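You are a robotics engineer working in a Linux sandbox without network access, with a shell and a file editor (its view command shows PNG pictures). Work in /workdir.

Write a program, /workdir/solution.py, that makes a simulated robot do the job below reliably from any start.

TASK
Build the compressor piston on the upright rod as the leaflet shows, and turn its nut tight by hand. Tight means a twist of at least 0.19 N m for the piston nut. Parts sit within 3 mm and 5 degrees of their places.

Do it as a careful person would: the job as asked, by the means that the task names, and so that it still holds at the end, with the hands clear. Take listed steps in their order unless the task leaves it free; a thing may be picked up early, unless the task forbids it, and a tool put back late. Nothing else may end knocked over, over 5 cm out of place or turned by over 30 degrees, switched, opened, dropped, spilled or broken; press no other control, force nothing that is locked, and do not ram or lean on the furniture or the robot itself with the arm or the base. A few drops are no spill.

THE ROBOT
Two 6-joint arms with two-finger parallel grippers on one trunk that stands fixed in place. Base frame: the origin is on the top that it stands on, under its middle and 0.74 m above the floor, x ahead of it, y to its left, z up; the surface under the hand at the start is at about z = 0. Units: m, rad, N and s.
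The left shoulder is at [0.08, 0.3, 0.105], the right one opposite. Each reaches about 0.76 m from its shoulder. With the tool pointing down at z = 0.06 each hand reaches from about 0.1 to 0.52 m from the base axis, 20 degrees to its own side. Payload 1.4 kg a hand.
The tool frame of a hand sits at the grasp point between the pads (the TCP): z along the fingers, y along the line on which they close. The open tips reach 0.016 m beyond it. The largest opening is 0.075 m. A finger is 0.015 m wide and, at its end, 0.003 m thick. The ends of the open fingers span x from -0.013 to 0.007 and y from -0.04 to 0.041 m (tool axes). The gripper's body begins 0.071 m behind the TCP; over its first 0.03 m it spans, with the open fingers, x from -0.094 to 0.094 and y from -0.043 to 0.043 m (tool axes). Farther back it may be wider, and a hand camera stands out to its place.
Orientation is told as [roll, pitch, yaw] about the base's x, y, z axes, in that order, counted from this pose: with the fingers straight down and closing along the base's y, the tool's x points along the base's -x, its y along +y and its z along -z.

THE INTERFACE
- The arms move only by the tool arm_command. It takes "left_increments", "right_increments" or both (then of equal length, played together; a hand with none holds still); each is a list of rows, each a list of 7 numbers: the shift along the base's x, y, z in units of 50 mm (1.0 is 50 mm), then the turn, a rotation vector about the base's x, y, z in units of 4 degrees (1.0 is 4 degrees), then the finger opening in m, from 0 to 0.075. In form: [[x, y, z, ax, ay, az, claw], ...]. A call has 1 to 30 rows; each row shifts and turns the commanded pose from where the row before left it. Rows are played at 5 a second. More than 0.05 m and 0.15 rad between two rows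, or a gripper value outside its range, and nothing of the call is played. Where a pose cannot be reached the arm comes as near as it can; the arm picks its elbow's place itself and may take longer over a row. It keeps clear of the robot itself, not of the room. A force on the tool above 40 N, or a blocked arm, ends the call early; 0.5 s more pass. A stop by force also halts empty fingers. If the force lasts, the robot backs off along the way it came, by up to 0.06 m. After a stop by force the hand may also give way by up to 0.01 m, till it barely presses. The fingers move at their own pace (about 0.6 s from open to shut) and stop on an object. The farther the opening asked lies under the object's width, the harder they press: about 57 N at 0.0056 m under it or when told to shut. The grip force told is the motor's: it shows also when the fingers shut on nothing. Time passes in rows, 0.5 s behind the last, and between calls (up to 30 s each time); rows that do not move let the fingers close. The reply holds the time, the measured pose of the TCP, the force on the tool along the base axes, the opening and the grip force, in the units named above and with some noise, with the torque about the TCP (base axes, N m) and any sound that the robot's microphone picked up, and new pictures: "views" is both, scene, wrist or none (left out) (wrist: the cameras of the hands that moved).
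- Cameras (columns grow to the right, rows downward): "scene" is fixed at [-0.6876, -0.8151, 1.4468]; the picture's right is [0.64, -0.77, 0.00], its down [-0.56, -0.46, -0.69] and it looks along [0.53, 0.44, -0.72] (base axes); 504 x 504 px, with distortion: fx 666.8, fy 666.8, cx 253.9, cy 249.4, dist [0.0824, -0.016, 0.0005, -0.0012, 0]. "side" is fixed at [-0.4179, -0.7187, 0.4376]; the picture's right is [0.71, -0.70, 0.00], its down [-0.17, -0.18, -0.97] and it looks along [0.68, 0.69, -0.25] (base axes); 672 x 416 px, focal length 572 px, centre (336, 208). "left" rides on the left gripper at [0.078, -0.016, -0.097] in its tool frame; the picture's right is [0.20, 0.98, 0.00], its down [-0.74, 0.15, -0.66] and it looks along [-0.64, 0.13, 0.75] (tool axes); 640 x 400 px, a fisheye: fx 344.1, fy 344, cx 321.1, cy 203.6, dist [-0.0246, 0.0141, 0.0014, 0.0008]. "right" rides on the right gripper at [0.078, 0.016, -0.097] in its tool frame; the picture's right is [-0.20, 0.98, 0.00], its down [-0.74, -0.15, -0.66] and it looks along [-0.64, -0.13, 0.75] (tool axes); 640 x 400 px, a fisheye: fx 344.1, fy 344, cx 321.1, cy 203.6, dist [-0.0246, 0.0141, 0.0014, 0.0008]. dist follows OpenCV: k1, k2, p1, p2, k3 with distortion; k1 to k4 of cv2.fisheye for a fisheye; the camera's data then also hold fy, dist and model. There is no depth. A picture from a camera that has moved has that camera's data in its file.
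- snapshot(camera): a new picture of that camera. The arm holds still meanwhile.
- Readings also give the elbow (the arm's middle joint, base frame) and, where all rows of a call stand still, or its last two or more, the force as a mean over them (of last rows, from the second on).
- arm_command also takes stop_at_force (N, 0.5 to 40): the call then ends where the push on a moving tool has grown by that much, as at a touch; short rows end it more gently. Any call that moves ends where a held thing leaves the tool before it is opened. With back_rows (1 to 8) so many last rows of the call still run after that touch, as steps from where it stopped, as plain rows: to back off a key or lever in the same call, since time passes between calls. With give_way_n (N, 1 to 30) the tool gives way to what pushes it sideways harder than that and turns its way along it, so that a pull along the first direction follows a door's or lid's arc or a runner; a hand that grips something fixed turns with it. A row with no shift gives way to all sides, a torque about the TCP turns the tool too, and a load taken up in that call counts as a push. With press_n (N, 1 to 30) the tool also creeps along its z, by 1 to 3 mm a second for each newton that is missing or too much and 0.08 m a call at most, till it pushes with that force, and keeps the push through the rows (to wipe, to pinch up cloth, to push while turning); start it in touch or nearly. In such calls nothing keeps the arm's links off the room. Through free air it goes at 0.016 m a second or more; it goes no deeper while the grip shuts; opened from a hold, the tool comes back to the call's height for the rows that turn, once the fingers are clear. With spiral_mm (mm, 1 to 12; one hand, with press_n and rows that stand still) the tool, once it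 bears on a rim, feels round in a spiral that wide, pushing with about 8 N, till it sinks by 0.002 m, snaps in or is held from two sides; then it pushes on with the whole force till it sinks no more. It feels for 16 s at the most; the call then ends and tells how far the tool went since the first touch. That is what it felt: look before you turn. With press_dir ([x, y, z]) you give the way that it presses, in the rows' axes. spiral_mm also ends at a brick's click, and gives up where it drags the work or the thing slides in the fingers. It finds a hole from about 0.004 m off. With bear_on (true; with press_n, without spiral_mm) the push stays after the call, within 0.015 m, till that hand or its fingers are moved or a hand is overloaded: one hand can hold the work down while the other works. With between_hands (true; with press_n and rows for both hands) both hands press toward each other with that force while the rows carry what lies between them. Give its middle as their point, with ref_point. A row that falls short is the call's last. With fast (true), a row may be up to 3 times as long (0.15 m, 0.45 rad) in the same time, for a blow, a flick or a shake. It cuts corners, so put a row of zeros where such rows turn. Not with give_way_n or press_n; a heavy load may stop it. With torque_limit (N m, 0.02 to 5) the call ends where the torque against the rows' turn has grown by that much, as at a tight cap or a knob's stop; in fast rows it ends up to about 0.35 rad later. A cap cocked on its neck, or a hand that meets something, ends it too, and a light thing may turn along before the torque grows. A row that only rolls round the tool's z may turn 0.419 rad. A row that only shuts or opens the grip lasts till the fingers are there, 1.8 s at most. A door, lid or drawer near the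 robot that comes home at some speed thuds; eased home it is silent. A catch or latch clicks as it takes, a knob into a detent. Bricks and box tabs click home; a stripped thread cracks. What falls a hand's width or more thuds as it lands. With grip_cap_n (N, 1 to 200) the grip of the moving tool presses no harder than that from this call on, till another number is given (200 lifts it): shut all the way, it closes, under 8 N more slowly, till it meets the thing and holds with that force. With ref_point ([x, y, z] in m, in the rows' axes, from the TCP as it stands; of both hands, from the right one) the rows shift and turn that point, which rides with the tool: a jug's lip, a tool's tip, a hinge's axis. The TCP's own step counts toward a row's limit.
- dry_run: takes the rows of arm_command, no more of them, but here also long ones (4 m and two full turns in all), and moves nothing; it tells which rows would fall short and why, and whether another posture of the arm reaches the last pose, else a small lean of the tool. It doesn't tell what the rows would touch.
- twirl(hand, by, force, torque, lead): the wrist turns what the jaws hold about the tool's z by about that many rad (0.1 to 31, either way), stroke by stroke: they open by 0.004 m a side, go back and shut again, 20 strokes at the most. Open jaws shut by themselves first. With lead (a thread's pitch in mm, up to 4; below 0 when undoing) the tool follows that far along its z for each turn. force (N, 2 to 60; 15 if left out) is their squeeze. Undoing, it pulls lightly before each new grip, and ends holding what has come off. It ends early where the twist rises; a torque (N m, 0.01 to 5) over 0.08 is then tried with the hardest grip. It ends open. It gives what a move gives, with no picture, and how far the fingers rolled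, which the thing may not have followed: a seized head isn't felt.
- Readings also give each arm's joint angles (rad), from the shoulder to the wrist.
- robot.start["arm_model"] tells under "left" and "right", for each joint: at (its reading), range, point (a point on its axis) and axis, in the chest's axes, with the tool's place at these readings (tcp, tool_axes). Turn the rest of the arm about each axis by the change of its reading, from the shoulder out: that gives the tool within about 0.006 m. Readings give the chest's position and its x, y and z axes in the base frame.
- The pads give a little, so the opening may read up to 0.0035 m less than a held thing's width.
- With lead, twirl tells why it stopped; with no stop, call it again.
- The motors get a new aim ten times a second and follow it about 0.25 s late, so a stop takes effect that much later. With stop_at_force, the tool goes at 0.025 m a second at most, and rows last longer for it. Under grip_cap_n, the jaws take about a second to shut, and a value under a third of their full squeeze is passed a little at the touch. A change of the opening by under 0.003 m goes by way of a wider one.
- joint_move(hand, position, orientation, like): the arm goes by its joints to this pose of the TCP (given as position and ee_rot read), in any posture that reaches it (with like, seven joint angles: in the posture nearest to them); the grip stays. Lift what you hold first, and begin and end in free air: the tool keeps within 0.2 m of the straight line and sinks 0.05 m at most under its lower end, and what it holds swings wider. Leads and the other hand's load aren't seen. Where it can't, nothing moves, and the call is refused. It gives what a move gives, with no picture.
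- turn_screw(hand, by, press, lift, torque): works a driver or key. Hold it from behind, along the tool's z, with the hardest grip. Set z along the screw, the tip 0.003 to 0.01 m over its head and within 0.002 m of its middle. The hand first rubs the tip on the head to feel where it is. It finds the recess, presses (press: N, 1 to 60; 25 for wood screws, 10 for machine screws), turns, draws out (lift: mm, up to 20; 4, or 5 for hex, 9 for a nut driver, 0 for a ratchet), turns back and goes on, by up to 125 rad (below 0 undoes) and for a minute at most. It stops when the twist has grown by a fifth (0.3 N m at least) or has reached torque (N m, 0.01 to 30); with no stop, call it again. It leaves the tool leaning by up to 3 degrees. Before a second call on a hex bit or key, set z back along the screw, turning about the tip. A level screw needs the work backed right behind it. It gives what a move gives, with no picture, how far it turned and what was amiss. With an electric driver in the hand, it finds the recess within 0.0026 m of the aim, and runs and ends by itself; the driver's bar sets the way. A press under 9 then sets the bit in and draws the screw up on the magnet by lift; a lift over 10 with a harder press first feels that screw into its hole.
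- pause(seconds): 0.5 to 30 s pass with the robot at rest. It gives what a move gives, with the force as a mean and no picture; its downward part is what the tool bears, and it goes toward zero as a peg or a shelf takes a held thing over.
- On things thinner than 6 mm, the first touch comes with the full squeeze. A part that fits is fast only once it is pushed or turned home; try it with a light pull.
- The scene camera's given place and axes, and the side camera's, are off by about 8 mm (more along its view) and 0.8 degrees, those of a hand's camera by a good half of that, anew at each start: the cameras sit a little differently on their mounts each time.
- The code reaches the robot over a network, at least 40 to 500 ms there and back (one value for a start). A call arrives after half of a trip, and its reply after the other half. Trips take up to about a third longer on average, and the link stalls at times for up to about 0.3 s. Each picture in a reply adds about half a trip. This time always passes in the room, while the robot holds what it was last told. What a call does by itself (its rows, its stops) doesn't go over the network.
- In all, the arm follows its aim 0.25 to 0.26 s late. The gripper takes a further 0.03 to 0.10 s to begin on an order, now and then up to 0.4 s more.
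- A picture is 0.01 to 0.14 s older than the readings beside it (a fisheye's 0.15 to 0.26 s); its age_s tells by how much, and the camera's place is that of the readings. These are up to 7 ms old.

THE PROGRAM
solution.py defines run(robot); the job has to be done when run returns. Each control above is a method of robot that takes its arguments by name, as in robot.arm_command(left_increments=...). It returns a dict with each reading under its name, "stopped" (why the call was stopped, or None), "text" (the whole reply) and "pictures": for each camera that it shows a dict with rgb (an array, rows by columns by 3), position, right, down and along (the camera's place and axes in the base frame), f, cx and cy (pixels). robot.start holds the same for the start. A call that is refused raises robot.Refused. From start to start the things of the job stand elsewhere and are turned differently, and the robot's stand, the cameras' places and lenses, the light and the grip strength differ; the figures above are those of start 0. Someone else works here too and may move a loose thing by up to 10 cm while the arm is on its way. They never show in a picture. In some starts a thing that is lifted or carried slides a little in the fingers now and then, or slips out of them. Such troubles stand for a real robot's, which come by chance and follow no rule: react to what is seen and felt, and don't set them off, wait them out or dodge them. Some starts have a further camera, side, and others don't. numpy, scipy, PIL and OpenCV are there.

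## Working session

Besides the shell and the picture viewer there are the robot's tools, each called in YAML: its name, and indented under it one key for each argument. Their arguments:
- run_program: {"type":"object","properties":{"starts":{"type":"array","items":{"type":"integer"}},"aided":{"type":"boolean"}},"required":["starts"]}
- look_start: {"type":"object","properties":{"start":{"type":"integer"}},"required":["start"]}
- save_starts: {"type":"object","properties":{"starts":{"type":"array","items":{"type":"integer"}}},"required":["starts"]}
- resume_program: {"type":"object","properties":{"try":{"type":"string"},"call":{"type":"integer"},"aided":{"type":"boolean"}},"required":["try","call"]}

Start 0 reads:
time_s: 0.0
left_position: [0.3968, 0.2963, 0.1102]
left_ee_rot: [-0.005, 0.024, 0.0]
left_force: [0.1, -0.7, -0.1]
left_wrist_torque: [0.0, 0.0, 0.03]
left_width: 0.075
left_grasp_force: 0.1
left_joint angles: [0.007, 0.45, 0.0, 1.335, 1.382, 1.566, 0.007]
left_elbow: [0.1958, 0.301, 0.3417]
right_position: [0.3967, -0.2968, 0.1189]
right_ee_rot: [0.004, 0.039, 0.0]
right_force: [-0.1, 0.0, -0.4]
right_wrist_torque: [0.02, 0.0, -0.02]
right_width: 0.0751
right_grasp_force: 0.1
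right_joint angles: [0.007, 0.464, 0.0, 1.283, 1.435, 1.567, 0.007]
right_elbow: [0.1995, -0.2988, 0.3422]
chest position: [-0.0001, 0.0001, 0.105]
chest axes: [[1.0, 0.0, 0.0], [0.0, 1.0, 0.0], [0.0, 0.0, 1.0]]
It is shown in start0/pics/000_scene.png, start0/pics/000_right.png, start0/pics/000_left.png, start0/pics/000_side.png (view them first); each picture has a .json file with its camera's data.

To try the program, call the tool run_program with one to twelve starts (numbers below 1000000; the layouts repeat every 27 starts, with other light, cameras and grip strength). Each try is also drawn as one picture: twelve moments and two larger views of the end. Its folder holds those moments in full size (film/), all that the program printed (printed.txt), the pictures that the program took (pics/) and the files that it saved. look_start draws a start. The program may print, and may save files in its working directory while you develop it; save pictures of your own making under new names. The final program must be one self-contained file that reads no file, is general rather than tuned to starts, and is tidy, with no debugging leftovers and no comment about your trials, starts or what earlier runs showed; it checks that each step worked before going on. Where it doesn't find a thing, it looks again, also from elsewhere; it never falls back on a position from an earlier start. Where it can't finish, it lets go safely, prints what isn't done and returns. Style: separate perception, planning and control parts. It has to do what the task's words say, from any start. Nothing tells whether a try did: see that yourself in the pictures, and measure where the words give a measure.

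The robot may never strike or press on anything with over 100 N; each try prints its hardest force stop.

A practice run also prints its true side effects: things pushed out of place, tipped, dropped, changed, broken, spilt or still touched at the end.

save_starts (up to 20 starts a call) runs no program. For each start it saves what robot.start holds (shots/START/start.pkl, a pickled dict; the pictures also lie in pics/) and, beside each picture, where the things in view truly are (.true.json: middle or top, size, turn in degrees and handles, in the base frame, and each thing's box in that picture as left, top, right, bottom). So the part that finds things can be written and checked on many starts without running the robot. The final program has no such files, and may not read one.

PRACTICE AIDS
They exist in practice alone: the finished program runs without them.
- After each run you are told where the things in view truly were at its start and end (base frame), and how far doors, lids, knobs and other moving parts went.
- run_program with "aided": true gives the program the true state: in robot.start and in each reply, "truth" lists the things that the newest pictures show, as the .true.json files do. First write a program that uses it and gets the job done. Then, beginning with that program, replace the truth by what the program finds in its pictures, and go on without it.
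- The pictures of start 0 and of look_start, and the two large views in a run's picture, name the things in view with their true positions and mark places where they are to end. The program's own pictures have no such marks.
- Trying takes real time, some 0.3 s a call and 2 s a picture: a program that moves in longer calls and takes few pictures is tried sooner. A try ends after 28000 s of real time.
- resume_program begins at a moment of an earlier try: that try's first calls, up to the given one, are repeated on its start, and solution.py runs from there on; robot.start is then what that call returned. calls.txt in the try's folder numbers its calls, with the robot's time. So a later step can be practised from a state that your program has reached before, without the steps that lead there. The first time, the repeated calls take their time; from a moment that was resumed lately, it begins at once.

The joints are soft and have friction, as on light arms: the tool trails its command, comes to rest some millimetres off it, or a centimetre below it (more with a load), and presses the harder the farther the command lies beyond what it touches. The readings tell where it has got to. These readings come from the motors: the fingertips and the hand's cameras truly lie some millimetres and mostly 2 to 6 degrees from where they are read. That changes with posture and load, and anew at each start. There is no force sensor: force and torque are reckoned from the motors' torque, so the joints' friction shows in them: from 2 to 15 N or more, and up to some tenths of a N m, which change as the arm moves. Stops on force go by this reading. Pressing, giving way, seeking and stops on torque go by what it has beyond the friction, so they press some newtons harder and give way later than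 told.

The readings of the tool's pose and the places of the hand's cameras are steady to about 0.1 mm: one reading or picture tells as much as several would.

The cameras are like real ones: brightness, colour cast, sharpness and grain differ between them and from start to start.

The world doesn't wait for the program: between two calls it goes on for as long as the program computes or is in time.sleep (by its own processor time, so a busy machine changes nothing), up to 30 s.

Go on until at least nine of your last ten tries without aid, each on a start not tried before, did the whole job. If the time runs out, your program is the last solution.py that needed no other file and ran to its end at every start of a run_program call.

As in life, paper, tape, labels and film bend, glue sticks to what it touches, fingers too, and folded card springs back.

```bash
cd /workdir; ls -laR . | head -50; cat start0/pics/*.json; nproc; free -g; python3 -V; python3 -c "import cv2, numpy, scipy; print(cv2.__version__, numpy.__version__, scipy.__version__)"; pip list 2>/dev/null
```

```text
.:
total 16
drwxr-xr-x  4 agent agent 4096 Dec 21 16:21 .
drwxr-xr-x 22 root  root  4096 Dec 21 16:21 ..
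drwxr-xr-x  2 agent agent 4096 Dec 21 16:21 pics
drwxr-xr-x  3 agent agent 4096 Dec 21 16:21 start0

./pics:
total 8
drwxr-xr-x 2 agent agent 4096 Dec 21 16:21 .
drwxr-xr-x 4 agent agent 4096 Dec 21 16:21 ..

./start0:
total 12
drwxr-xr-x 3 agent agent 4096 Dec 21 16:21 .
drwxr-xr-x 4 agent agent 4096 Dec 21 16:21 ..
drwxr-xr-x 2 agent agent 4096 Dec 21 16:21 pics

./start0/pics:
total 1356
drwxr-xr-x 2 agent agent   4096 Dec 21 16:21 .
drwxr-xr-x 3 agent agent   4096 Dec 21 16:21 ..
-rw-r--r-- 1 agent agent    273 Jan  1  1970 000_left.json
-rw-r--r-- 1 agent agent 297935 Jan  1  1970 000_left.png
-rw-r--r-- 1 agent agent    276 Jan  1  1970 000_right.json
-rw-r--r-- 1 agent agent 286806 Jan  1  1970 000_right.png
-rw-r--r-- 1 agent agent    277 Jan  1  1970 000_scene.json
-rw-r--r-- 1 agent agent 363070 Jan  1  1970 000_scene.png
-rw-r--r-- 1 agent agent    200 Jan  1  1970 000_side.json
-rw-r--r-- 1 agent agent 406549 Jan  1  1970 000_side.png
{"position": [0.3215, 0.2808, 0.2084], "right": [-0.2011, 0.9795, 0.0008], "down": [0.7553, 0.1546, 0.637], "along": [0.6239, 0.1286, -0.7709], "f": 344.1, "cx": 321.1, "cy": 203.6, "fy": 344.0, "dist": [-0.0246, 0.0141, 0.0014, 0.0008], "model": "fisheye", "age_s": 0.171}{"position": [0.323, -0.2813, 0.2186], "right": [0.2028, 0.9792, -0.0039], "down": [0.7639, -0.1558, 0.6263], "along": [0.6126, -0.1299, -0.7796], "f": 344.1, "cx": 321.1, "cy": 203.6, "fy": 344.0, "dist": [-0.0246, 0.0141, 0.0014, 0.0008], "model": "fisheye", "age_s": 0.216}{"position": [-0.6876, -0.8151, 1.4468], "right": [0.6354, -0.7722, 0.0], "down": [-0.5575, -0.4587, -0.6919], "along": [0.5343, 0.4396, -0.722], "f": 666.8, "cx": 253.9, "cy": 249.4, "fy": 666.8, "dist": [0.0824, -0.016, 0.0005, -0.0012, 0], "model": "radial", "age_s": 0.047}{"position": [-0.4179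, -0.7187, 0.4376], "right": [0.7116, -0.7026, 0.0], "down": [-0.1732, -0.1754, -0.9691], "along": [0.6809, 0.6896, -0.2465], "f": 571.5, "cx": 336.0, "cy": 208.0, "age_s": 0.038}2
               total        used        free      shared  buff/cache   available
Mem:               3           0           3           0           0           3
Swap:              0           0           0
Python 3.13.15
4.12.0 2.3.5 1.16.1
```

View /workdir/start0/pics/000_scene.png

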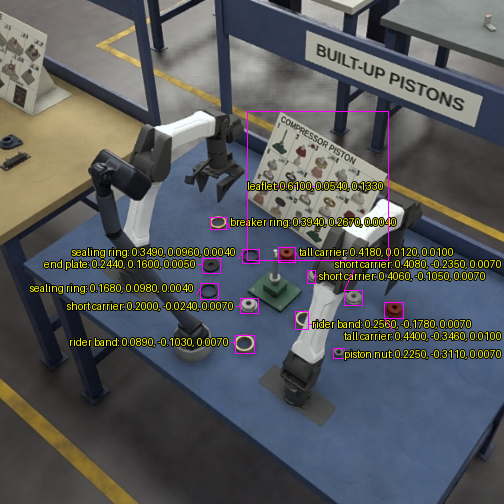

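View /workdir/start0/pics/000_right.png

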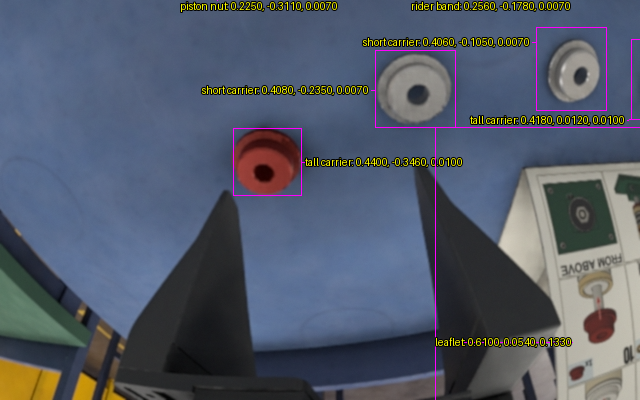

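View /workdir/start0/pics/000_left.png

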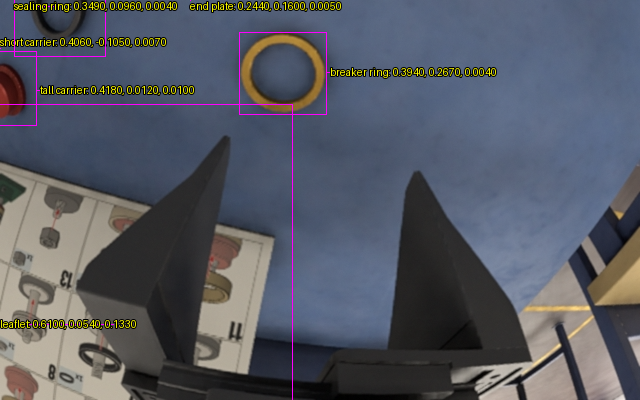

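View /workdir/start0/pics/000_side.png

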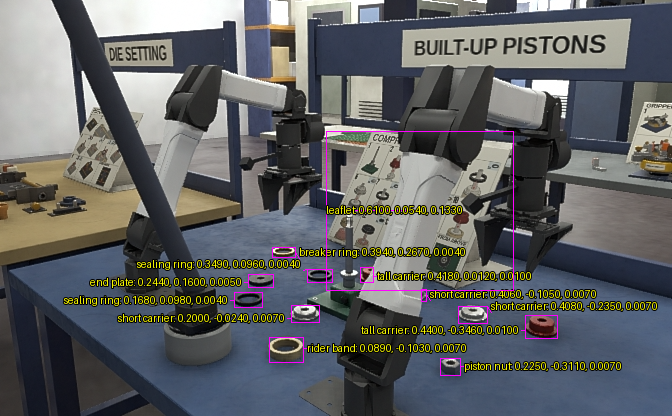

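save_starts:
  starts: [0,1,2,3,4,5,6,7,8,9,10,11,12,13,14,15,16,17,18,19]

```text
shots/0: start.pkl, pics/000_scene.true.json, pics/000_right.true.json, pics/000_left.true.json, pics/000_side.true.json
shots/1: start.pkl, pics/000_scene.true.json, pics/000_right.true.json, pics/000_left.true.json, pics/000_side.true.json
shots/2: start.pkl, pics/000_scene.true.json, pics/000_right.true.json, pics/000_left.true.json, pics/000_side.true.json
shots/3: start.pkl, pics/000_scene.true.json, pics/000_right.true.json, pics/000_left.true.json, pics/000_side.true.json
shots/4: start.pkl, pics/000_scene.true.json, pics/000_right.true.json, pics/000_left.true.json, pics/000_side.true.json
shots/5: start.pkl, pics/000_scene.true.json, pics/000_right.true.json, pics/000_left.true.json, pics/000_side.true.json
shots/6: start.pkl, pics/000_scene.true.json, pics/000_right.true.json, pics/000_left.true.json, pics/000_side.true.json
shots/7: start.pkl, pics/000_scene.true.json, pics/000_right.true.json, pics/000_left.true.json, pics/000_side.true.json
shots/8: start.pkl, pics/000_scene.true.json, pics/000_right.true.json, pics/000_left.true.json, pics/000_side.true.json
shots/9: start.pkl, pics/000_scene.true.json, pics/000_right.true.json, pics/000_left.true.json, pics/000_side.true.json
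shots/10: start.pkl, pics/000_scene.true.json, pics/000_right.true.json, pics/000_left.true.json, pics/000_side.true.json
shots/11: start.pkl, pics/000_scene.true.json, pics/000_right.true.json, pics/000_left.true.json, pics/000_side.true.json
shots/12: start.pkl, pics/000_scene.true.json, pics/000_right.true.json, pics/000_left.true.json, pics/000_side.true.json
shots/13: start.pkl, pics/000_scene.true.json, pics/000_right.true.json, pics/000_left.true.json, pics/000_side.true.json
shots/14: start.pkl, pics/000_scene.true.json, pics/000_right.true.json, pics/000_left.true.json, pics/000_side.true.json
shots/15: start.pkl, pics/000_scene.true.json, pics/000_right.true.json, pics/000_left.true.json, pics/000_side.true.json
shots/16: start.pkl, pics/000_scene.true.json, pics/000_right.true.json, pics/000_left.true.json, pics/000_side.true.json
shots/17: start.pkl, pics/000_scene.true.json, pics/000_right.true.json, pics/000_left.true.json, pics/000_side.true.json
shots/18: start.pkl, pics/000_scene.true.json, pics/000_right.true.json, pics/000_left.true.json, pics/000_side.true.json
shots/19: start.pkl, pics/000_scene.true.json, pics/000_right.true.json, pics/000_left.true.json, pics/000_side.true.json
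```

look_start:
  start: 1

```text
time_s: 0.0
left_position: [0.3968, 0.2973, 0.1096]
left_ee_rot: [-0.002, 0.026, 0.002]
left_force: [-0.4, 0.1, 0.3]
left_wrist_torque: [0.02, 0.02, -0.04]
left_width: 0.0749
left_grasp_force: 0.1
left_joint angles: [0.005, 0.45, 0.0, 1.337, 1.381, 1.569, 0.009]
left_elbow: [0.1923, 0.2997, 0.3427]
right_position: [0.3975, -0.2964, 0.1174]
right_ee_rot: [0.005, 0.036, 0.0]
right_force: [-0.2, 0.2, 0.4]
right_wrist_torque: [-0.01, -0.04, 0.01]
right_width: 0.0749
right_grasp_force: 0.1
right_joint angles: [0.007, 0.468, 0.0, 1.283, 1.428, 1.566, 0.005]
right_elbow: [0.1975, -0.3026, 0.3416]
chest position: [0.0001, -0.0001, 0.1049]
chest axes: [[1.0, 0.0, 0.0], [0.0, 1.0, 0.0], [0.0, 0.0, 1.0]]
pictures: runs/002_start1/pics/000_scene.png, runs/002_start1/pics/000_right.png, runs/002_start1/pics/000_left.png, runs/002_start1/pics/000_side.png
```

```bash
cd /workdir; cat shots/0/pics/000_scene.true.json; echo; python3 -c "
import pickle
d=pickle.load(open('shots/0/start.pkl','rb'))
for k,v in d.items():
    if k=='pictures':
        for c,p in v.items(): print(c,{a:(b if a!='rgb' else b.shape) for a,b in p.items()})
    else: print(k,repr(v))
"; ls shots/0/pics
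```

```text
{"time_s": 0.0, "things": [{"name": "tall carrier", "centre": [0.418, 0.012, 0.01], "size": [0.05, 0.05, 0.02], "yaw": -158.0, "tilt": 0, "foot_top_z": [0.0, 0.02], "box": [278, 247, 295, 262]}, {"name": "rider band", "centre": [0.256, -0.178, 0.007], "size": [0.052, 0.052, 0.014], "yaw": 163.0, "tilt": 0, "foot_top_z": [0.0, 0.014], "box": [295, 311, 308, 329]}, {"name": "short carrier", "centre": [0.2, -0.024, 0.007], "size": [0.05, 0.05, 0.013], "yaw": -172.0, "tilt": 0, "foot_top_z": [0.0, 0.013], "box": [240, 298, 258, 313]}, {"name": "sealing ring", "centre": [0.168, 0.098, 0.004], "size": [0.052, 0.052, 0.008], "yaw": 91.0, "tilt": 0, "foot_top_z": [0.0, 0.008], "box": [200, 283, 218, 299]}, {"name": "short carrier", "centre": [0.406, -0.105, 0.007], "size": [0.05, 0.05, 0.013], "yaw": 146.0, "tilt": 0, "foot_top_z": [0.0, 0.013], "box": [307, 270, 315, 283]}, {"name": "sealing ring", "centre": [0.349, 0.096, 0.004], "size": [0.052, 0.052, 0.008], "yaw": -121.0, "tilt": 0, "foot_top_z": [0.0, 0.008], "box": [242, 249, 259, 263]}, {"name": "short carrier", "centre": [0.408, -0.235, 0.007], "size": [0.05, 0.05, 0.013], "yaw": -79.0, "tilt": 0, "foot_top_z": [0.0, 0.013], "box": [344, 290, 362, 305]}, {"name": "breaker ring", "centre": [0.394, 0.267, 0.004], "size": [0.052, 0.052, 0.008], "yaw": -23.0, "tilt": 0, "foot_top_z": [0.0, 0.008], "box": [210, 217, 226, 229]}, {"name": "tall carrier", "centre": [0.44, -0.346, 0.01], "size": [0.05, 0.05, 0.02], "yaw": -171.0, "tilt": 0, "foot_top_z": [0.0, 0.02], "box": [384, 302, 403, 318]}, {"name": "rider band", "centre": [0.089, -0.103, 0.007], "size": [0.052, 0.052, 0.014], "yaw": 33.0, "tilt": 0, "foot_top_z": [0.0, 0.014], "box": [235, 335, 254, 353]}, {"name": "end plate", "centre": [0.244, 0.16, 0.005],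 "size": [0.05, 0.05, 0.009], "yaw": 91.0, "tilt": 0, "foot_top_z": [0.0, 0.009], "box": [202, 258, 220, 273]}, {"name": "piston nut", "centre": [0.225, -0.311, 0.007], "size": [0.028, 0.024, 0.013], "yaw": 5.0, "tilt": 0, "foot_top_z": [0.0, 0.013], "box": [333, 348, 344, 358]}, {"name": "leaflet", "centre": [0.61, 0.054, 0.133], "size": [0.42, 0.193, 0.265], "yaw": -97.0, "tilt": 0, "foot_top_z": [0.0, 0.265], "box": [247, 111, 388, 260]}]}
stopped None
text 'time_s: 0.0\nleft_position: [0.3968, 0.2963, 0.1102]\nleft_ee_rot: [-0.005, 0.024, 0.0]\nleft_force: [0.1, -0.7, -0.1]\nleft_wrist_torque: [0.0, 0.0, 0.03]\nleft_width: 0.075\nleft_grasp_force: 0.1\nleft_joint angles: [0.007, 0.45, 0.0, 1.335, 1.382, 1.566, 0.007]\nleft_elbow: [0.1958, 0.301, 0.3417]\nright_position: [0.3967, -0.2968, 0.1189]\nright_ee_rot: [0.004, 0.039, 0.0]\nright_force: [-0.1, 0.0, -0.4]\nright_wrist_torque: [0.02, 0.0, -0.02]\nright_width: 0.0751\nright_grasp_force: 0.1\nright_joint angles: [0.007, 0.464, 0.0, 1.283, 1.435, 1.567, 0.007]\nright_elbow: [0.1995, -0.2988, 0.3422]\nchest position: [-0.0001, 0.0001, 0.105]\nchest axes: [[1.0, 0.0, 0.0], [0.0, 1.0, 0.0], [0.0, 0.0, 1.0]]'
time_s 0.0
left_position [0.3968, 0.2963, 0.1102]
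left_ee_rot [-0.005, 0.024, 0.0]
left_force [0.1, -0.7, -0.1]
left_wrist_torque [0.0, 0.0, 0.03]
left_width 0.075
left_grasp_force 0.1
left_joint angles [0.007, 0.45, 0.0, 1.335, 1.382, 1.566, 0.007]
left_elbow [0.1958, 0.301, 0.3417]
right_position [0.3967, -0.2968, 0.1189]
right_ee_rot [0.004, 0.039, 0.0]
right_force [-0.1, 0.0, -0.4]
right_wrist_torque [0.02, 0.0, -0.02]
right_width 0.0751
right_grasp_force 0.1
right_joint angles [0.007, 0.464, 0.0, 1.283, 1.435, 1.567, 0.007]
right_elbow [0.1995, -0.2988, 0.3422]
chest position [-0.0001, 0.0001, 0.105]
chest axes [[1.0, 0.0, 0.0], [0.0, 1.0, 0.0], [0.0, 0.0, 1.0]]
scene {'position': array([-0.6876, -0.8151,  1.4468]), 'right': array([ 0.6354, -0.7722,  0.    ]), 'down': array([-0.5575, -0.4587, -0.6919]), 'along': array([ 0.5343,  0.4396, -0.722 ]), 'f': 666.8, 'cx': 253.9, 'cy': 249.4, 'fy': 666.8, 'dist': array([ 0.0824, -0.016 ,  0.0005, -0.0012,  0.    ]), 'model': 'radial', 'age_s': 0.047, 'rgb': (504, 504, 3)}
right {'position': array([ 0.323 , -0.2813,  0.2186]), 'right': array([ 0.2028,  0.9792, -0.0039]), 'down': array([ 0.7639, -0.1558,  0.6263]), 'along': array([ 0.6126, -0.1299, -0.7796]), 'f': 344.1, 'cx': 321.1, 'cy': 203.6, 'fy': 344.0, 'dist': array([-0.0246,  0.0141,  0.0014,  0.0008]), 'model': 'fisheye', 'age_s': 0.216, 'rgb': (400, 640, 3)}
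left {'position': array([0.3215, 0.2808, 0.2084]), 'right': array([-2.011e-01,  9.795e-01,  8.000e-04]), 'down': array([0.7553, 0.1546, 0.637 ]), 'along': array([ 0.6239,  0.1286, -0.7709]), 'f': 344.1, 'cx': 321.1, 'cy': 203.6, 'fy': 344.0, 'dist': array([-0.0246,  0.0141,  0.0014,  0.0008]), 'model': 'fisheye', 'age_s': 0.171, 'rgb': (400, 640, 3)}
side {'position': array([-0.4179, -0.7187,  0.4376]), 'right': array([ 0.7116, -0.7026,  0.    ]), 'down': array([-0.1732, -0.1754, -0.9691]), 'along': array([ 0.6809,  0.6896, -0.2465]), 'f': 571.5, 'cx': 336.0, 'cy': 208.0, 'age_s': 0.038, 'rgb': (416, 672, 3)}
arm_model {'left': {'at': [0.0075, 0.44942, 0.0, 1.33518, 1.38195, 1.56556, 0.00681], 'range': [[-2.58309, 3.01942], [-1.53589, 2.05949], [0.0, 0.0], [0.03491, 3.05433], [-1.53589, 1.53589], [0.03491, 3.10669], [-2.05949, 2.05949]], 'point': [[0.06, 0.3, -0.0409], [0.08, 0.2998, 0.0], [0.08, 0.2998, 0.0], [0.1947, 0.299, 0.2378], [0.4468, 0.2971, 0.2445], [0.4845, 0.2968, 0.1695], [0.4441, 0.2969, 0.1352]], 'axis': [[0.0, 0.0, -1.0], [0.0075, 1.0, 0.0], [0.0, 0.0, 0.0], [0.0075, 1.0, 0.0], [0.0075, 1.0, 0.0], [0.9997, -0.0075, -0.0249], [0.0249, 0.005, 0.9997]], 'slides': [False, False, False, False, False, False, False], 'tcp': [0.3969, 0.2963, 0.0053], 'tool_axes': [[-0.9997, 0.0007, 0.0249], [0.0006, 1.0, -0.005], [-0.0249, -0.005, -0.9997]]}, 'right': {'at': [0.00698, 0.46461, 0.0, 1.28229, 1.43396, 1.56678, 0.00628], 'range': [[-2.58309, 3.01942], [-1.53589, 2.05949], [0.0, 0.0], [0.03491, 3.05433], [-1.53589, 1.53589], [0.03491, 3.10669], [-2.05949, 2.05949]], 'point': [[0.06, -0.3, -0.0409], [0.08, -0.2998, 0.0], [0.08, -0.2998, 0.0], [0.1983, -0.299, 0.2361], [0.45, -0.2973, 0.2522], [0.4866, -0.297, 0.1767], [0.4457, -0.2972, 0.143]], 'axis': [[0.0, 0.0, 1.0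], [-0.007, 1.0, 0.0], [0.0, 0.0, 0.0], [-0.007, 1.0, 0.0], [-0.007, 1.0, 0.0], [-0.9992, -0.007, 0.0392], [-0.0393, 0.0037, -0.9992]], 'slides': [False, False, False, False, False, False, False], 'tcp': [0.3966, -0.2967, 0.0138], 'tool_axes': [[-0.9992, -0.0007, 0.0393], [-0.0005, 1.0, 0.0037], [-0.0393, 0.0037, -0.9992]]}}
000_left.json
000_left.png
000_left.true.json
000_right.json
000_right.png
000_right.true.json
000_scene.json
000_scene.png
000_scene.true.json
000_side.json
000_side.png
000_side.true.json
```

View /workdir/runs/002_start1/pics/000_scene.png

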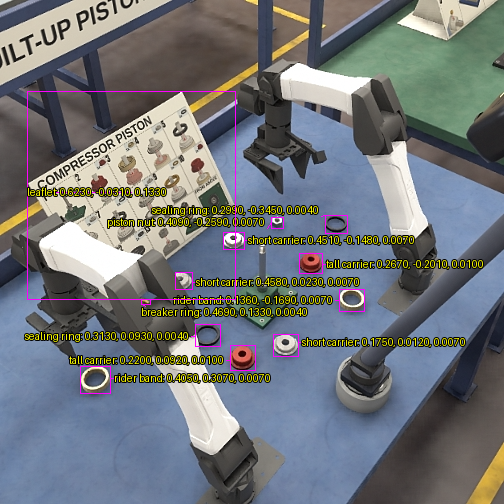

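```bash
cd /workdir; mkdir -p dev; cat > dev/mont.py <<'E'
import sys,pickle,numpy as np,cv2,json
from PIL import Image
for cam in ['scene','side']:
  for b in range(0,20,12):
    ims=[]
    for s in range(b,b+12):
        try:
            im=Image.open(f'shots/{s}/pics/000_{cam}.png').convert('RGB')
            w,h=im.size; k=500/max(w,h); im=im.resize((int(w*k),int(h*k)))
        except: im=Image.new('RGB',(500,500))
        c=Image.new('RGB',(500,500)); c.paste(im,(0,0)); ims.append(np.array(c))
    m=np.vstack([np.hstack(ims[i:i+4]) for i in range(0,12,4)])
    Image.fromarray(m).save(f'dev/m_{cam}_{b}.png')
for s in range(20):
    d=pickle.load(open(f'shots/{s}/start.pkl','rb'))
    print(s,{c:(np.round(p['position'],2).tolist(),p['rgb'].shape[:2],round(p['f']),p.get('model')) for c,p in d['pictures'].items()}, d['chest position'])
    T={}
    for c in d['pictures']:
        for t in json.load(open(f'shots/{s}/pics/000_{c}.true.json'))['things']:
            T[(t['name'],tuple(t['centre']))]=t
    print('   ',len(T),[(k[0],k[1][:2],v['yaw'],v['tilt']) if k[0]=='leaflet' else (k[0],k[1],v['tilt']) for k,v in sorted(T.items())])
E
python3 dev/mont.py
```

```text
0 {'scene': ([-0.69, -0.82, 1.45], (504, 504), 667, 'radial'), 'right': ([0.32, -0.28, 0.22], (400, 640), 344, 'fisheye'), 'left': ([0.32, 0.28, 0.21], (400, 640), 344, 'fisheye'), 'side': ([-0.42, -0.72, 0.44], (416, 672), 572, None)} [-0.0001, 0.0001, 0.105]
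    13 [('breaker ring', (0.394, 0.267, 0.004), 0), ('end plate', (0.244, 0.16, 0.005), 0), ('leaflet', (0.61, 0.054), -97.0, 0), ('piston nut', (0.225, -0.311, 0.007), 0), ('rider band', (0.089, -0.103, 0.007), 0), ('rider band', (0.256, -0.178, 0.007), 0), ('sealing ring', (0.168, 0.098, 0.004), 0), ('sealing ring', (0.349, 0.096, 0.004), 0), ('short carrier', (0.2, -0.024, 0.007), 0), ('short carrier', (0.406, -0.105, 0.007), 0), ('short carrier', (0.408, -0.235, 0.007), 0), ('tall carrier', (0.418, 0.012, 0.01), 0), ('tall carrier', (0.44, -0.346, 0.01), 0)]
1 {'scene': ([-0.3, 0.68, 1.11], (504, 504), 667, 'radial'), 'right': ([0.32, -0.28, 0.22], (400, 640), 344, 'fisheye'), 'left': ([0.32, 0.28, 0.21], (400, 640), 344, 'fisheye'), 'side': ([-0.86, -1.21, 0.55], (416, 672), 572, None)} [0.0001, -0.0001, 0.1049]
    13 [('breaker ring', (0.469, 0.133, 0.004), 0), ('end plate', (0.144, 0.27, 0.005), 0), ('leaflet', (0.623, -0.031), -90.0, 0), ('piston nut', (0.409, -0.259, 0.007), 0), ('rider band', (0.136, -0.169, 0.007), 0), ('rider band', (0.405, 0.307, 0.007), 0), ('sealing ring', (0.299, -0.345, 0.004), 0), ('sealing ring', (0.313, 0.093, 0.004), 0), ('short carrier', (0.175, 0.012, 0.007), 0), ('short carrier', (0.451, -0.148, 0.007), 0), ('short carrier', (0.458, 0.023, 0.007), 0), ('tall carrier', (0.22, 0.092, 0.01), 0), ('tall carrier', (0.267, -0.201, 0.01), 0)]
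2 {'scene': ([-0.13, -0.44, 0.89], (504, 504), 554, 'radial'), 'right': ([0.32, -0.28, 0.22], (400, 640), 344, 'fisheye'), 'left': ([0.32, 0.28, 0.21], (400, 640), 344, 'fisheye'), 'side': ([0.2, 0.88, 0.61], (416, 672), 440, None)} [0.0001, 0.0002, 0.105]
    13 [('breaker ring', (0.527, 0.363, 0.004), 0), ('end plate', (0.303, 0.272, 0.005), 0), ('leaflet', (0.666, 0.097), -92.0, 0), ('piston nut', (0.342, -0.07, 0.007), 0), ('rider band', (0.212, 0.135, 0.007), 0), ('rider band', (0.429, 0.229, 0.007), 0), ('sealing ring', (0.214, 0.236, 0.004), 0), ('sealing ring', (0.297, -0.164, 0.004), 0), ('short carrier', (0.184, -0.056, 0.007), 0), ('short carrier', (0.332, 0.374, 0.007), 0), ('short carrier', (0.432, -0.049, 0.007), 0), ('tall carrier', (0.461, -0.161, 0.01), 0), ('tall carrier', (0.489, 0.119, 0.01), 0)]
3 {'scene': ([0.85, -0.37, 0.72], (504, 504), 511, 'radial'), 'right': ([0.32, -0.28, 0.22], (400, 640), 344, 'fisheye'), 'left': ([0.32, 0.28, 0.21], (400, 640), 344, 'fisheye'), 'side': ([-0.26, -0.95, 0.58], (416, 672), 572, None)} [0.0001, 0.0001, 0.105]
    13 [('breaker ring', (0.455, 0.024, 0.004), 0), ('end plate', (0.309, 0.306, 0.005), 0), ('leaflet', (0.672, 0.004), -91.0, 0), ('piston nut', (0.474, -0.142, 0.007), 0), ('rider band', (0.373, -0.234, 0.007), 0), ('rider band', (0.522, -0.074, 0.007), 0), ('sealing ring', (0.167, 0.145, 0.004), 0), ('sealing ring', (0.289, -0.129, 0.004), 0), ('short carrier', (0.224, 0.062, 0.007), 0), ('short carrier', (0.426, -0.055, 0.007), 0), ('short carrier', (0.499, 0.216, 0.007), 0), ('tall carrier', (0.418, 0.278, 0.01), 0), ('tall carrier', (0.495, 0.122, 0.01), 0)]
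4 {'scene': ([-0.49, 0.71, 1.04], (504, 504), 667, 'radial'), 'right': ([0.32, -0.28, 0.22], (400, 640), 344, 'fisheye'), 'left': ([0.32, 0.28, 0.2], (400, 640), 344, 'fisheye'), 'side': ([0.27, 0.94, 0.54], (416, 672), 448, None)} [-0.0001, 0.0002, 0.105]
    13 [('breaker ring', (0.464, -0.043, 0.004), 0), ('end plate', (0.538, 0.385, 0.005), 0), ('leaflet', (0.661, -0.024), -87.0, 0), ('piston nut', (0.401, -0.251, 0.007), 0), ('rider band', (0.432, 0.333, 0.007), 0), ('rider band', (0.477, 0.07, 0.007), 0), ('sealing ring', (0.182, -0.084, 0.004), 0), ('sealing ring', (0.207, 0.182, 0.004), 0), ('short carrier', (0.161, -0.005, 0.007), 0), ('short carrier', (0.337, -0.129, 0.007), 0), ('short carrier', (0.455, 0.206, 0.007), 0), ('tall carrier', (0.248, 0.015, 0.01), 0), ('tall carrier', (0.347, 0.231, 0.01), 0)]
5 {'scene': ([-0.04, 0.36, 0.94], (504, 504), 556, 'radial'), 'right': ([0.32, -0.28, 0.22], (400, 640), 344, 'fisheye'), 'left': ([0.32, 0.28, 0.21], (400, 640), 344, 'fisheye'), 'side': ([0.55, -1.2, 0.5], (416, 672), 572, None)} [-0.0, -0.0001, 0.1051]
    13 [('breaker ring', (0.096, 0.007, 0.004), 0), ('end plate', (0.304, 0.202, 0.005), 0), ('leaflet', (0.671, 0.011), -93.0, 0), ('piston nut', (0.453, -0.254, 0.007), 0), ('rider band', (0.137, -0.105, 0.007), 0), ('rider band', (0.483, -0.01, 0.007), 0), ('sealing ring', (0.22, 0.092, 0.004), 0), ('sealing ring', (0.244, -0.329, 0.004), 0), ('short carrier', (0.377, -0.146, 0.007), 0), ('short carrier', (0.437, 0.111, 0.007), 0), ('short carrier', (0.489, -0.133, 0.007), 0), ('tall carrier', (0.254, -0.103, 0.01), 0), ('tall carrier', (0.408, -0.347, 0.01), 0)]
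6 {'scene': ([-0.38, -0.72, 1.05], (504, 504), 667, 'radial'), 'right': ([0.32, -0.28, 0.22], (400, 640), 344, 'fisheye'), 'left': ([0.32, 0.28, 0.21], (400, 640), 344, 'fisheye'), 'side': ([0.03, -0.86, 0.39], (416, 672), 532, None)} [0.0, 0.0001, 0.105]
    13 [('breaker ring', (0.458, 0.177, 0.004), 0), ('end plate', (0.192, 0.26, 0.005), 0), ('leaflet', (0.669, 0.13), -91.0, 0), ('piston nut', (0.408, -0.219, 0.007), 0), ('rider band', (0.336, 0.088, 0.007), 0), ('rider band', (0.476, -0.262, 0.007), 0), ('sealing ring', (0.169, -0.195, 0.004), 0), ('sealing ring', (0.477, 0.017, 0.004), 0), ('short carrier', (0.212, -0.106, 0.007), 0), ('short carrier', (0.287, 0.172, 0.007), 0), ('short carrier', (0.295, -0.101, 0.007), 0), ('tall carrier', (0.192, -0.009, 0.01), 0), ('tall carrier', (0.436, -0.091, 0.01), 0)]
7 {'scene': ([-0.0, -0.34, 0.93], (504, 504), 539, 'radial'), 'right': ([0.32, -0.28, 0.22], (400, 640), 344, 'fisheye'), 'left': ([0.32, 0.28, 0.21], (400, 640), 344, 'fisheye'), 'side': ([-0.05, 0.78, 0.51], (416, 672), 430, None)} [-0.0, -0.0001, 0.1048]
    13 [('breaker ring', (0.441, 0.343, 0.004), 0), ('end plate', (0.204, -0.038, 0.005), 0), ('leaflet', (0.658, 0.067), -95.0, 0), ('piston nut', (0.495, -0.09, 0.007), 0), ('rider band', (0.32, 0.202, 0.007), 0), ('rider band', (0.467, 0.1, 0.007), 0), ('sealing ring', (0.185, 0.182, 0.004), 0), ('sealing ring', (0.315, 0.368, 0.004), 0), ('short carrier', (0.265, -0.168, 0.007), 0), ('short carrier', (0.469, -0.023, 0.007), 0), ('short carrier', (0.498, 0.193, 0.007), 0), ('tall carrier', (0.381, -0.058, 0.01), 0), ('tall carrier', (0.411, 0.212, 0.01), 0)]
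8 {'scene': ([0.92, -0.01, 0.82], (504, 504), 540, 'radial'), 'right': ([0.32, -0.28, 0.22], (400, 640), 344, 'fisheye'), 'left': ([0.32, 0.28, 0.21], (400, 640), 344, 'fisheye'), 'side': ([-0.31, -1.02, 0.62], (416, 672), 572, None)} [-0.0001, -0.0001, 0.1051]
    13 [('breaker ring', (0.218, 0.281, 0.004), 0), ('end plate', (0.162, -0.007, 0.005), 0), ('leaflet', (0.645, -0.02), -95.0, 0), ('piston nut', (0.242, -0.049, 0.007), 0), ('rider band', (0.243, 0.038, 0.007), 0), ('rider band', (0.355, -0.212, 0.007), 0), ('sealing ring', (0.282, 0.194, 0.004), 0), ('sealing ring', (0.397, -0.316, 0.004), 0), ('short carrier', (0.256, -0.184, 0.007), 0), ('short carrier', (0.437, -0.216, 0.007), 0), ('short carrier', (0.441, 0.225, 0.007), 0), ('tall carrier', (0.441, 0.001, 0.01), 0), ('tall carrier', (0.475, 0.111, 0.01), 0)]
9 {'scene': ([-0.4, -0.88, 0.82], (504, 504), 667, 'radial'), 'right': ([0.32, -0.28, 0.22], (400, 640), 344, 'fisheye'), 'left': ([0.32, 0.28, 0.21], (400, 640), 344, 'fisheye'), 'side': ([0.11, 0.1, 1.08], (416, 672), 482, None)} [0.0, -0.0, 0.1051]
    13 [('breaker ring', (0.395, 0.115, 0.004), 0), ('end plate', (0.374, 0.267, 0.005), 0), ('leaflet', (0.647, 0.004), -92.0, 0), ('piston nut', (0.233, -0.079, 0.007), 0), ('rider band', (0.202, -0.274, 0.007), 0), ('rider band', (0.478, -0.093, 0.007), 0), ('sealing ring', (0.21, 0.014, 0.004), 0), ('sealing ring', (0.487, 0.242, 0.004), 0), ('short carrier', (0.333, -0.262, 0.007), 0), ('short carrier', (0.394, -0.131, 0.007), 0), ('short carrier', (0.479, 0.071, 0.007), 0), ('tall carrier', (0.244, 0.132, 0.01), 0), ('tall carrier', (0.332, -0.355, 0.01), 0)]
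10 {'scene': ([0.91, 0.4, 0.85], (504, 504), 510, 'radial'), 'right': ([0.32, -0.28, 0.22], (400, 640), 344, 'fisheye'), 'left': ([0.32, 0.28, 0.21], (400, 640), 344, 'fisheye'), 'side': ([-0.59, -1.34, 0.59], (416, 672), 572, None)} [0.0, 0.0, 0.1051]
    13 [('breaker ring', (0.15, 0.133, 0.004), 0), ('end plate', (0.159, 0.039, 0.005), 0), ('leaflet', (0.641, 0.017), -91.0, 0), ('piston nut', (0.324, -0.09, 0.007), 0), ('rider band', (0.446, 0.065, 0.007), 0), ('rider band', (0.567, -0.252, 0.007), 0), ('sealing ring', (0.261, 0.33, 0.004), 0), ('sealing ring', (0.32, -0.157, 0.004), 0), ('short carrier', (0.364, -0.264, 0.007), 0), ('short carrier', (0.438, -0.134, 0.007), 0), ('short carrier', (0.461, -0.019, 0.007), 0), ('tall carrier', (0.225, -0.148, 0.01), 0), ('tall carrier', (0.314, 0.12, 0.01), 0)]
11 {'scene': ([0.04, -0.46, 0.92], (504, 504), 508, 'radial'), 'right': ([0.32, -0.28, 0.22], (400, 640), 344, 'fisheye'), 'left': ([0.32, 0.28, 0.21], (400, 640), 344, 'fisheye'), 'side': ([0.31, 1.7, 0.48], (416, 672), 572, None)} [-0.0001, 0.0001, 0.1052]
    13 [('breaker ring', (0.312, 0.418, 0.004), 0), ('end plate', (0.263, 0.107, 0.005), 0), ('leaflet', (0.648, 0.103), -89.0, 0), ('piston nut', (0.467, -0.029, 0.007), 0), ('rider band', (0.313, 0.023, 0.007), 0), ('rider band', (0.461, 0.133, 0.007), 0), ('sealing ring', (0.128, 0.167, 0.004), 0), ('sealing ring', (0.177, 0.41, 0.004), 0), ('short carrier', (0.223, -0.022, 0.007), 0), ('short carrier', (0.251, -0.123, 0.007), 0), ('short carrier', (0.444, 0.312, 0.007), 0), ('tall carrier', (0.106, -0.081, 0.01), 0), ('tall carrier', (0.398, 0.396, 0.01), 0)]
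12 {'scene': ([-0.16, -0.71, 1.27], (504, 504), 631, 'radial'), 'right': ([0.32, -0.28, 0.22], (400, 640), 344, 'fisheye'), 'left': ([0.32, 0.28, 0.21], (400, 640), 344, 'fisheye'), 'side': ([-0.52, 0.73, 0.4], (416, 672), 572, None)} [-0.0001, -0.0, 0.1049]
    13 [('breaker ring', (0.4, 0.03, 0.004), 0), ('end plate', (0.426, 0.172, 0.005), 0), ('leaflet', (0.615, 0.022), -92.0, 0), ('piston nut', (0.495, -0.225, 0.007), 0), ('rider band', (0.208, 0.35, 0.007), 0), ('rider band', (0.249, -0.086, 0.007), 0), ('sealing ring', (-0.001, 0.115, 0.004), 0), ('sealing ring', (0.335, 0.182, 0.004), 0), ('short carrier', (0.229, -0.212, 0.007), 0), ('short carrier', (0.356, -0.106, 0.007), 0), ('short carrier', (0.375, 0.321, 0.007), 0), ('tall carrier', (0.155, 0.057, 0.01), 0), ('tall carrier', (0.365, -0.251, 0.01), 0)]
13 {'scene': ([-0.11, 0.37, 0.86], (504, 504), 536, 'radial'), 'right': ([0.32, -0.28, 0.22], (400, 640), 344, 'fisheye'), 'left': ([0.32, 0.28, 0.21], (400, 640), 344, 'fisheye'), 'side': ([-0.46, -1.42, 0.63], (416, 672), 572, None)} [-0.0, -0.0001, 0.1052]
    13 [('breaker ring', (0.522, -0.02, 0.004), 0), ('end plate', (0.249, 0.057, 0.005), 0), ('leaflet', (0.674, -0.026), -90.0, 0), ('piston nut', (0.523, -0.191, 0.007), 0), ('rider band', (0.44, -0.15, 0.007), 0), ('rider band', (0.463, 0.078, 0.007), 0), ('sealing ring', (0.293, 0.156, 0.004), 0), ('sealing ring', (0.369, -0.26, 0.004), 0), ('short carrier', (0.185, 0.156, 0.007), 0), ('short carrier', (0.215, -0.169, 0.007), 0), ('short carrier', (0.372, -0.369, 0.007), 0), ('tall carrier', (0.35, 0.077, 0.01), 0), ('tall carrier', (0.423, -0.012, 0.01), 0)]
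14 {'scene': ([1.04, -0.38, 1.11], (504, 504), 667, 'radial'), 'right': ([0.32, -0.28, 0.22], (400, 640), 344, 'fisheye'), 'left': ([0.32, 0.28, 0.22], (400, 640), 344, 'fisheye'), 'side': ([-0.59, -0.85, 0.52], (416, 672), 572, None)} [0.0002, 0.0, 0.1049]
    13 [('breaker ring', (0.331, 0.325, 0.004), 0), ('end plate', (0.456, 0.266, 0.005), 0), ('leaflet', (0.648, -0.01), -87.0, 0), ('piston nut', (0.472, -0.251, 0.007), 0), ('rider band', (0.201, -0.116, 0.007), 0), ('rider band', (0.239, 0.007, 0.007), 0), ('sealing ring', (0.181, 0.242, 0.004), 0), ('sealing ring', (0.484, -0.053, 0.004), 0), ('short carrier', (0.327, -0.187, 0.007), 0), ('short carrier', (0.442, 0.086, 0.007), 0), ('short carrier', (0.454, 0.405, 0.007), 0), ('tall carrier', (0.158, -0.007, 0.01), 0), ('tall carrier', (0.35, 0.218, 0.01), 0)]
15 {'scene': ([1.05, -0.25, 1.17], (504, 504), 667, 'radial'), 'right': ([0.32, -0.28, 0.22], (400, 640), 344, 'fisheye'), 'left': ([0.32, 0.28, 0.21], (400, 640), 344, 'fisheye'), 'side': ([-0.5, 1.34, 0.73], (416, 672), 572, None)} [0.0002, 0.0002, 0.105]
    13 [('breaker ring', (0.455, 0.226, 0.004), 0), ('end plate', (0.31, 0.23, 0.005), 0), ('leaflet', (0.669, -0.033), -88.0, 0), ('piston nut', (0.495, -0.346, 0.007), 0), ('rider band', (0.466, -0.23, 0.007), 0), ('rider band', (0.466, 0.043, 0.007), 0), ('sealing ring', (0.152, 0.03, 0.004), 0), ('sealing ring', (0.338, -0.387, 0.004), 0), ('short carrier', (0.244, -0.139, 0.007), 0), ('short carrier', (0.333, 0.13, 0.007), 0), ('short carrier', (0.496, 0.143, 0.007), 0), ('tall carrier', (0.226, 0.176, 0.01), 0), ('tall carrier', (0.326, -0.19, 0.01), 0)]
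16 {'scene': ([0.95, -0.28, 0.78], (504, 504), 566, 'radial'), 'right': ([0.32, -0.28, 0.22], (400, 640), 344, 'fisheye'), 'left': ([0.32, 0.28, 0.21], (400, 640), 344, 'fisheye'), 'side': ([-0.28, 1.09, 1.25], (416, 672), 572, None)} [-0.0001, 0.0001, 0.1051]
    13 [('breaker ring', (0.443, 0.238, 0.004), 0), ('end plate', (0.333, 0.237, 0.005), 0), ('leaflet', (0.666, -0.091), -92.0, 0), ('piston nut', (0.406, -0.311, 0.007), 0), ('rider band', (0.418, -0.385, 0.007), 0), ('rider band', (0.476, -0.021, 0.007), 0), ('sealing ring', (0.209, -0.218, 0.004), 0), ('sealing ring', (0.389, 0.14, 0.004), 0), ('short carrier', (0.223, -0.008, 0.007), 0), ('short carrier', (0.314, -0.17, 0.007), 0), ('short carrier', (0.392, -0.219, 0.007), 0), ('tall carrier', (0.263, 0.133, 0.01), 0), ('tall carrier', (0.312, -0.388, 0.01), 0)]
17 {'scene': ([-0.18, -0.94, 1.57], (504, 504), 667, 'radial'), 'right': ([0.32, -0.28, 0.22], (400, 640), 344, 'fisheye'), 'left': ([0.32, 0.28, 0.21], (400, 640), 344, 'fisheye'), 'side': ([-0.21, -1.19, 0.46], (416, 672), 572, None)} [-0.0001, -0.0, 0.1053]
    13 [('breaker ring', (0.398, 0.277, 0.004), 0), ('end plate', (0.517, 0.095, 0.005), 0), ('leaflet', (0.68, -0.091), -88.0, 0), ('piston nut', (0.541, -0.323, 0.007), 0), ('rider band', (0.212, -0.028, 0.007), 0), ('rider band', (0.433, 0.079, 0.007), 0), ('sealing ring', (0.131, -0.173, 0.004), 0), ('sealing ring', (0.253, 0.3, 0.004), 0), ('short carrier', (0.3, -0.353, 0.007), 0), ('short carrier', (0.323, 0.093, 0.007), 0), ('short carrier', (0.474, -0.057, 0.007), 0), ('tall carrier', (0.194, 0.133, 0.01), 0), ('tall carrier', (0.354, -0.238, 0.01), 0)]
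18 {'scene': ([-0.35, 0.81, 1.46], (504, 504), 667, 'radial'), 'right': ([0.32, -0.28, 0.22], (400, 640), 344, 'fisheye'), 'left': ([0.32, 0.28, 0.21], (400, 640), 344, 'fisheye'), 'side': ([-0.21, -1.13, 0.46], (416, 672), 572, None)} [-0.0001, -0.0001, 0.1049]
    13 [('breaker ring', (0.134, 0.186, 0.004), 0), ('end plate', (0.16, -0.02, 0.005), 0), ('leaflet', (0.672, -0.044), -88.0, 0), ('piston nut', (0.447, -0.114, 0.007), 0), ('rider band', (0.243, 0.256, 0.007), 0), ('rider band', (0.356, -0.115, 0.007), 0), ('sealing ring', (0.274, -0.143, 0.004), 0), ('sealing ring', (0.48, -0.243, 0.004), 0), ('short carrier', (0.284, 0.119, 0.007), 0), ('short carrier', (0.409, -0.335, 0.007), 0), ('short carrier', (0.445, 0.235, 0.007), 0), ('tall carrier', (0.242, -0.298, 0.01), 0), ('tall carrier', (0.497, 0.084, 0.01), 0)]
19 {'scene': ([-0.13, 0.69, 1.14], (504, 504), 667, 'radial'), 'right': ([0.32, -0.28, 0.22], (400, 640), 344, 'fisheye'), 'left': ([0.32, 0.28, 0.21], (400, 640), 344, 'fisheye'), 'side': ([-0.21, -0.72, 0.54], (416, 672), 485, None)} [-0.0001, -0.0001, 0.105]
    13 [('breaker ring', (0.453, -0.125, 0.004), 0), ('end plate', (0.176, 0.081, 0.005), 0), ('leaflet', (0.652, -0.023), -90.0, 0), ('piston nut', (0.157, -0.034, 0.007), 0), ('rider band', (0.206, -0.125, 0.007), 0), ('rider band', (0.384, 0.239, 0.007), 0), ('sealing ring', (0.221, -0.02, 0.004), 0), ('sealing ring', (0.388, -0.362, 0.004), 0), ('short carrier', (0.275, -0.338, 0.007), 0), ('short carrier', (0.423, 0.112, 0.007), 0), ('short carrier', (0.47, -0.017, 0.007), 0), ('tall carrier', (0.282, -0.198, 0.01), 0), ('tall carrier', (0.459, -0.21, 0.01), 0)]
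```

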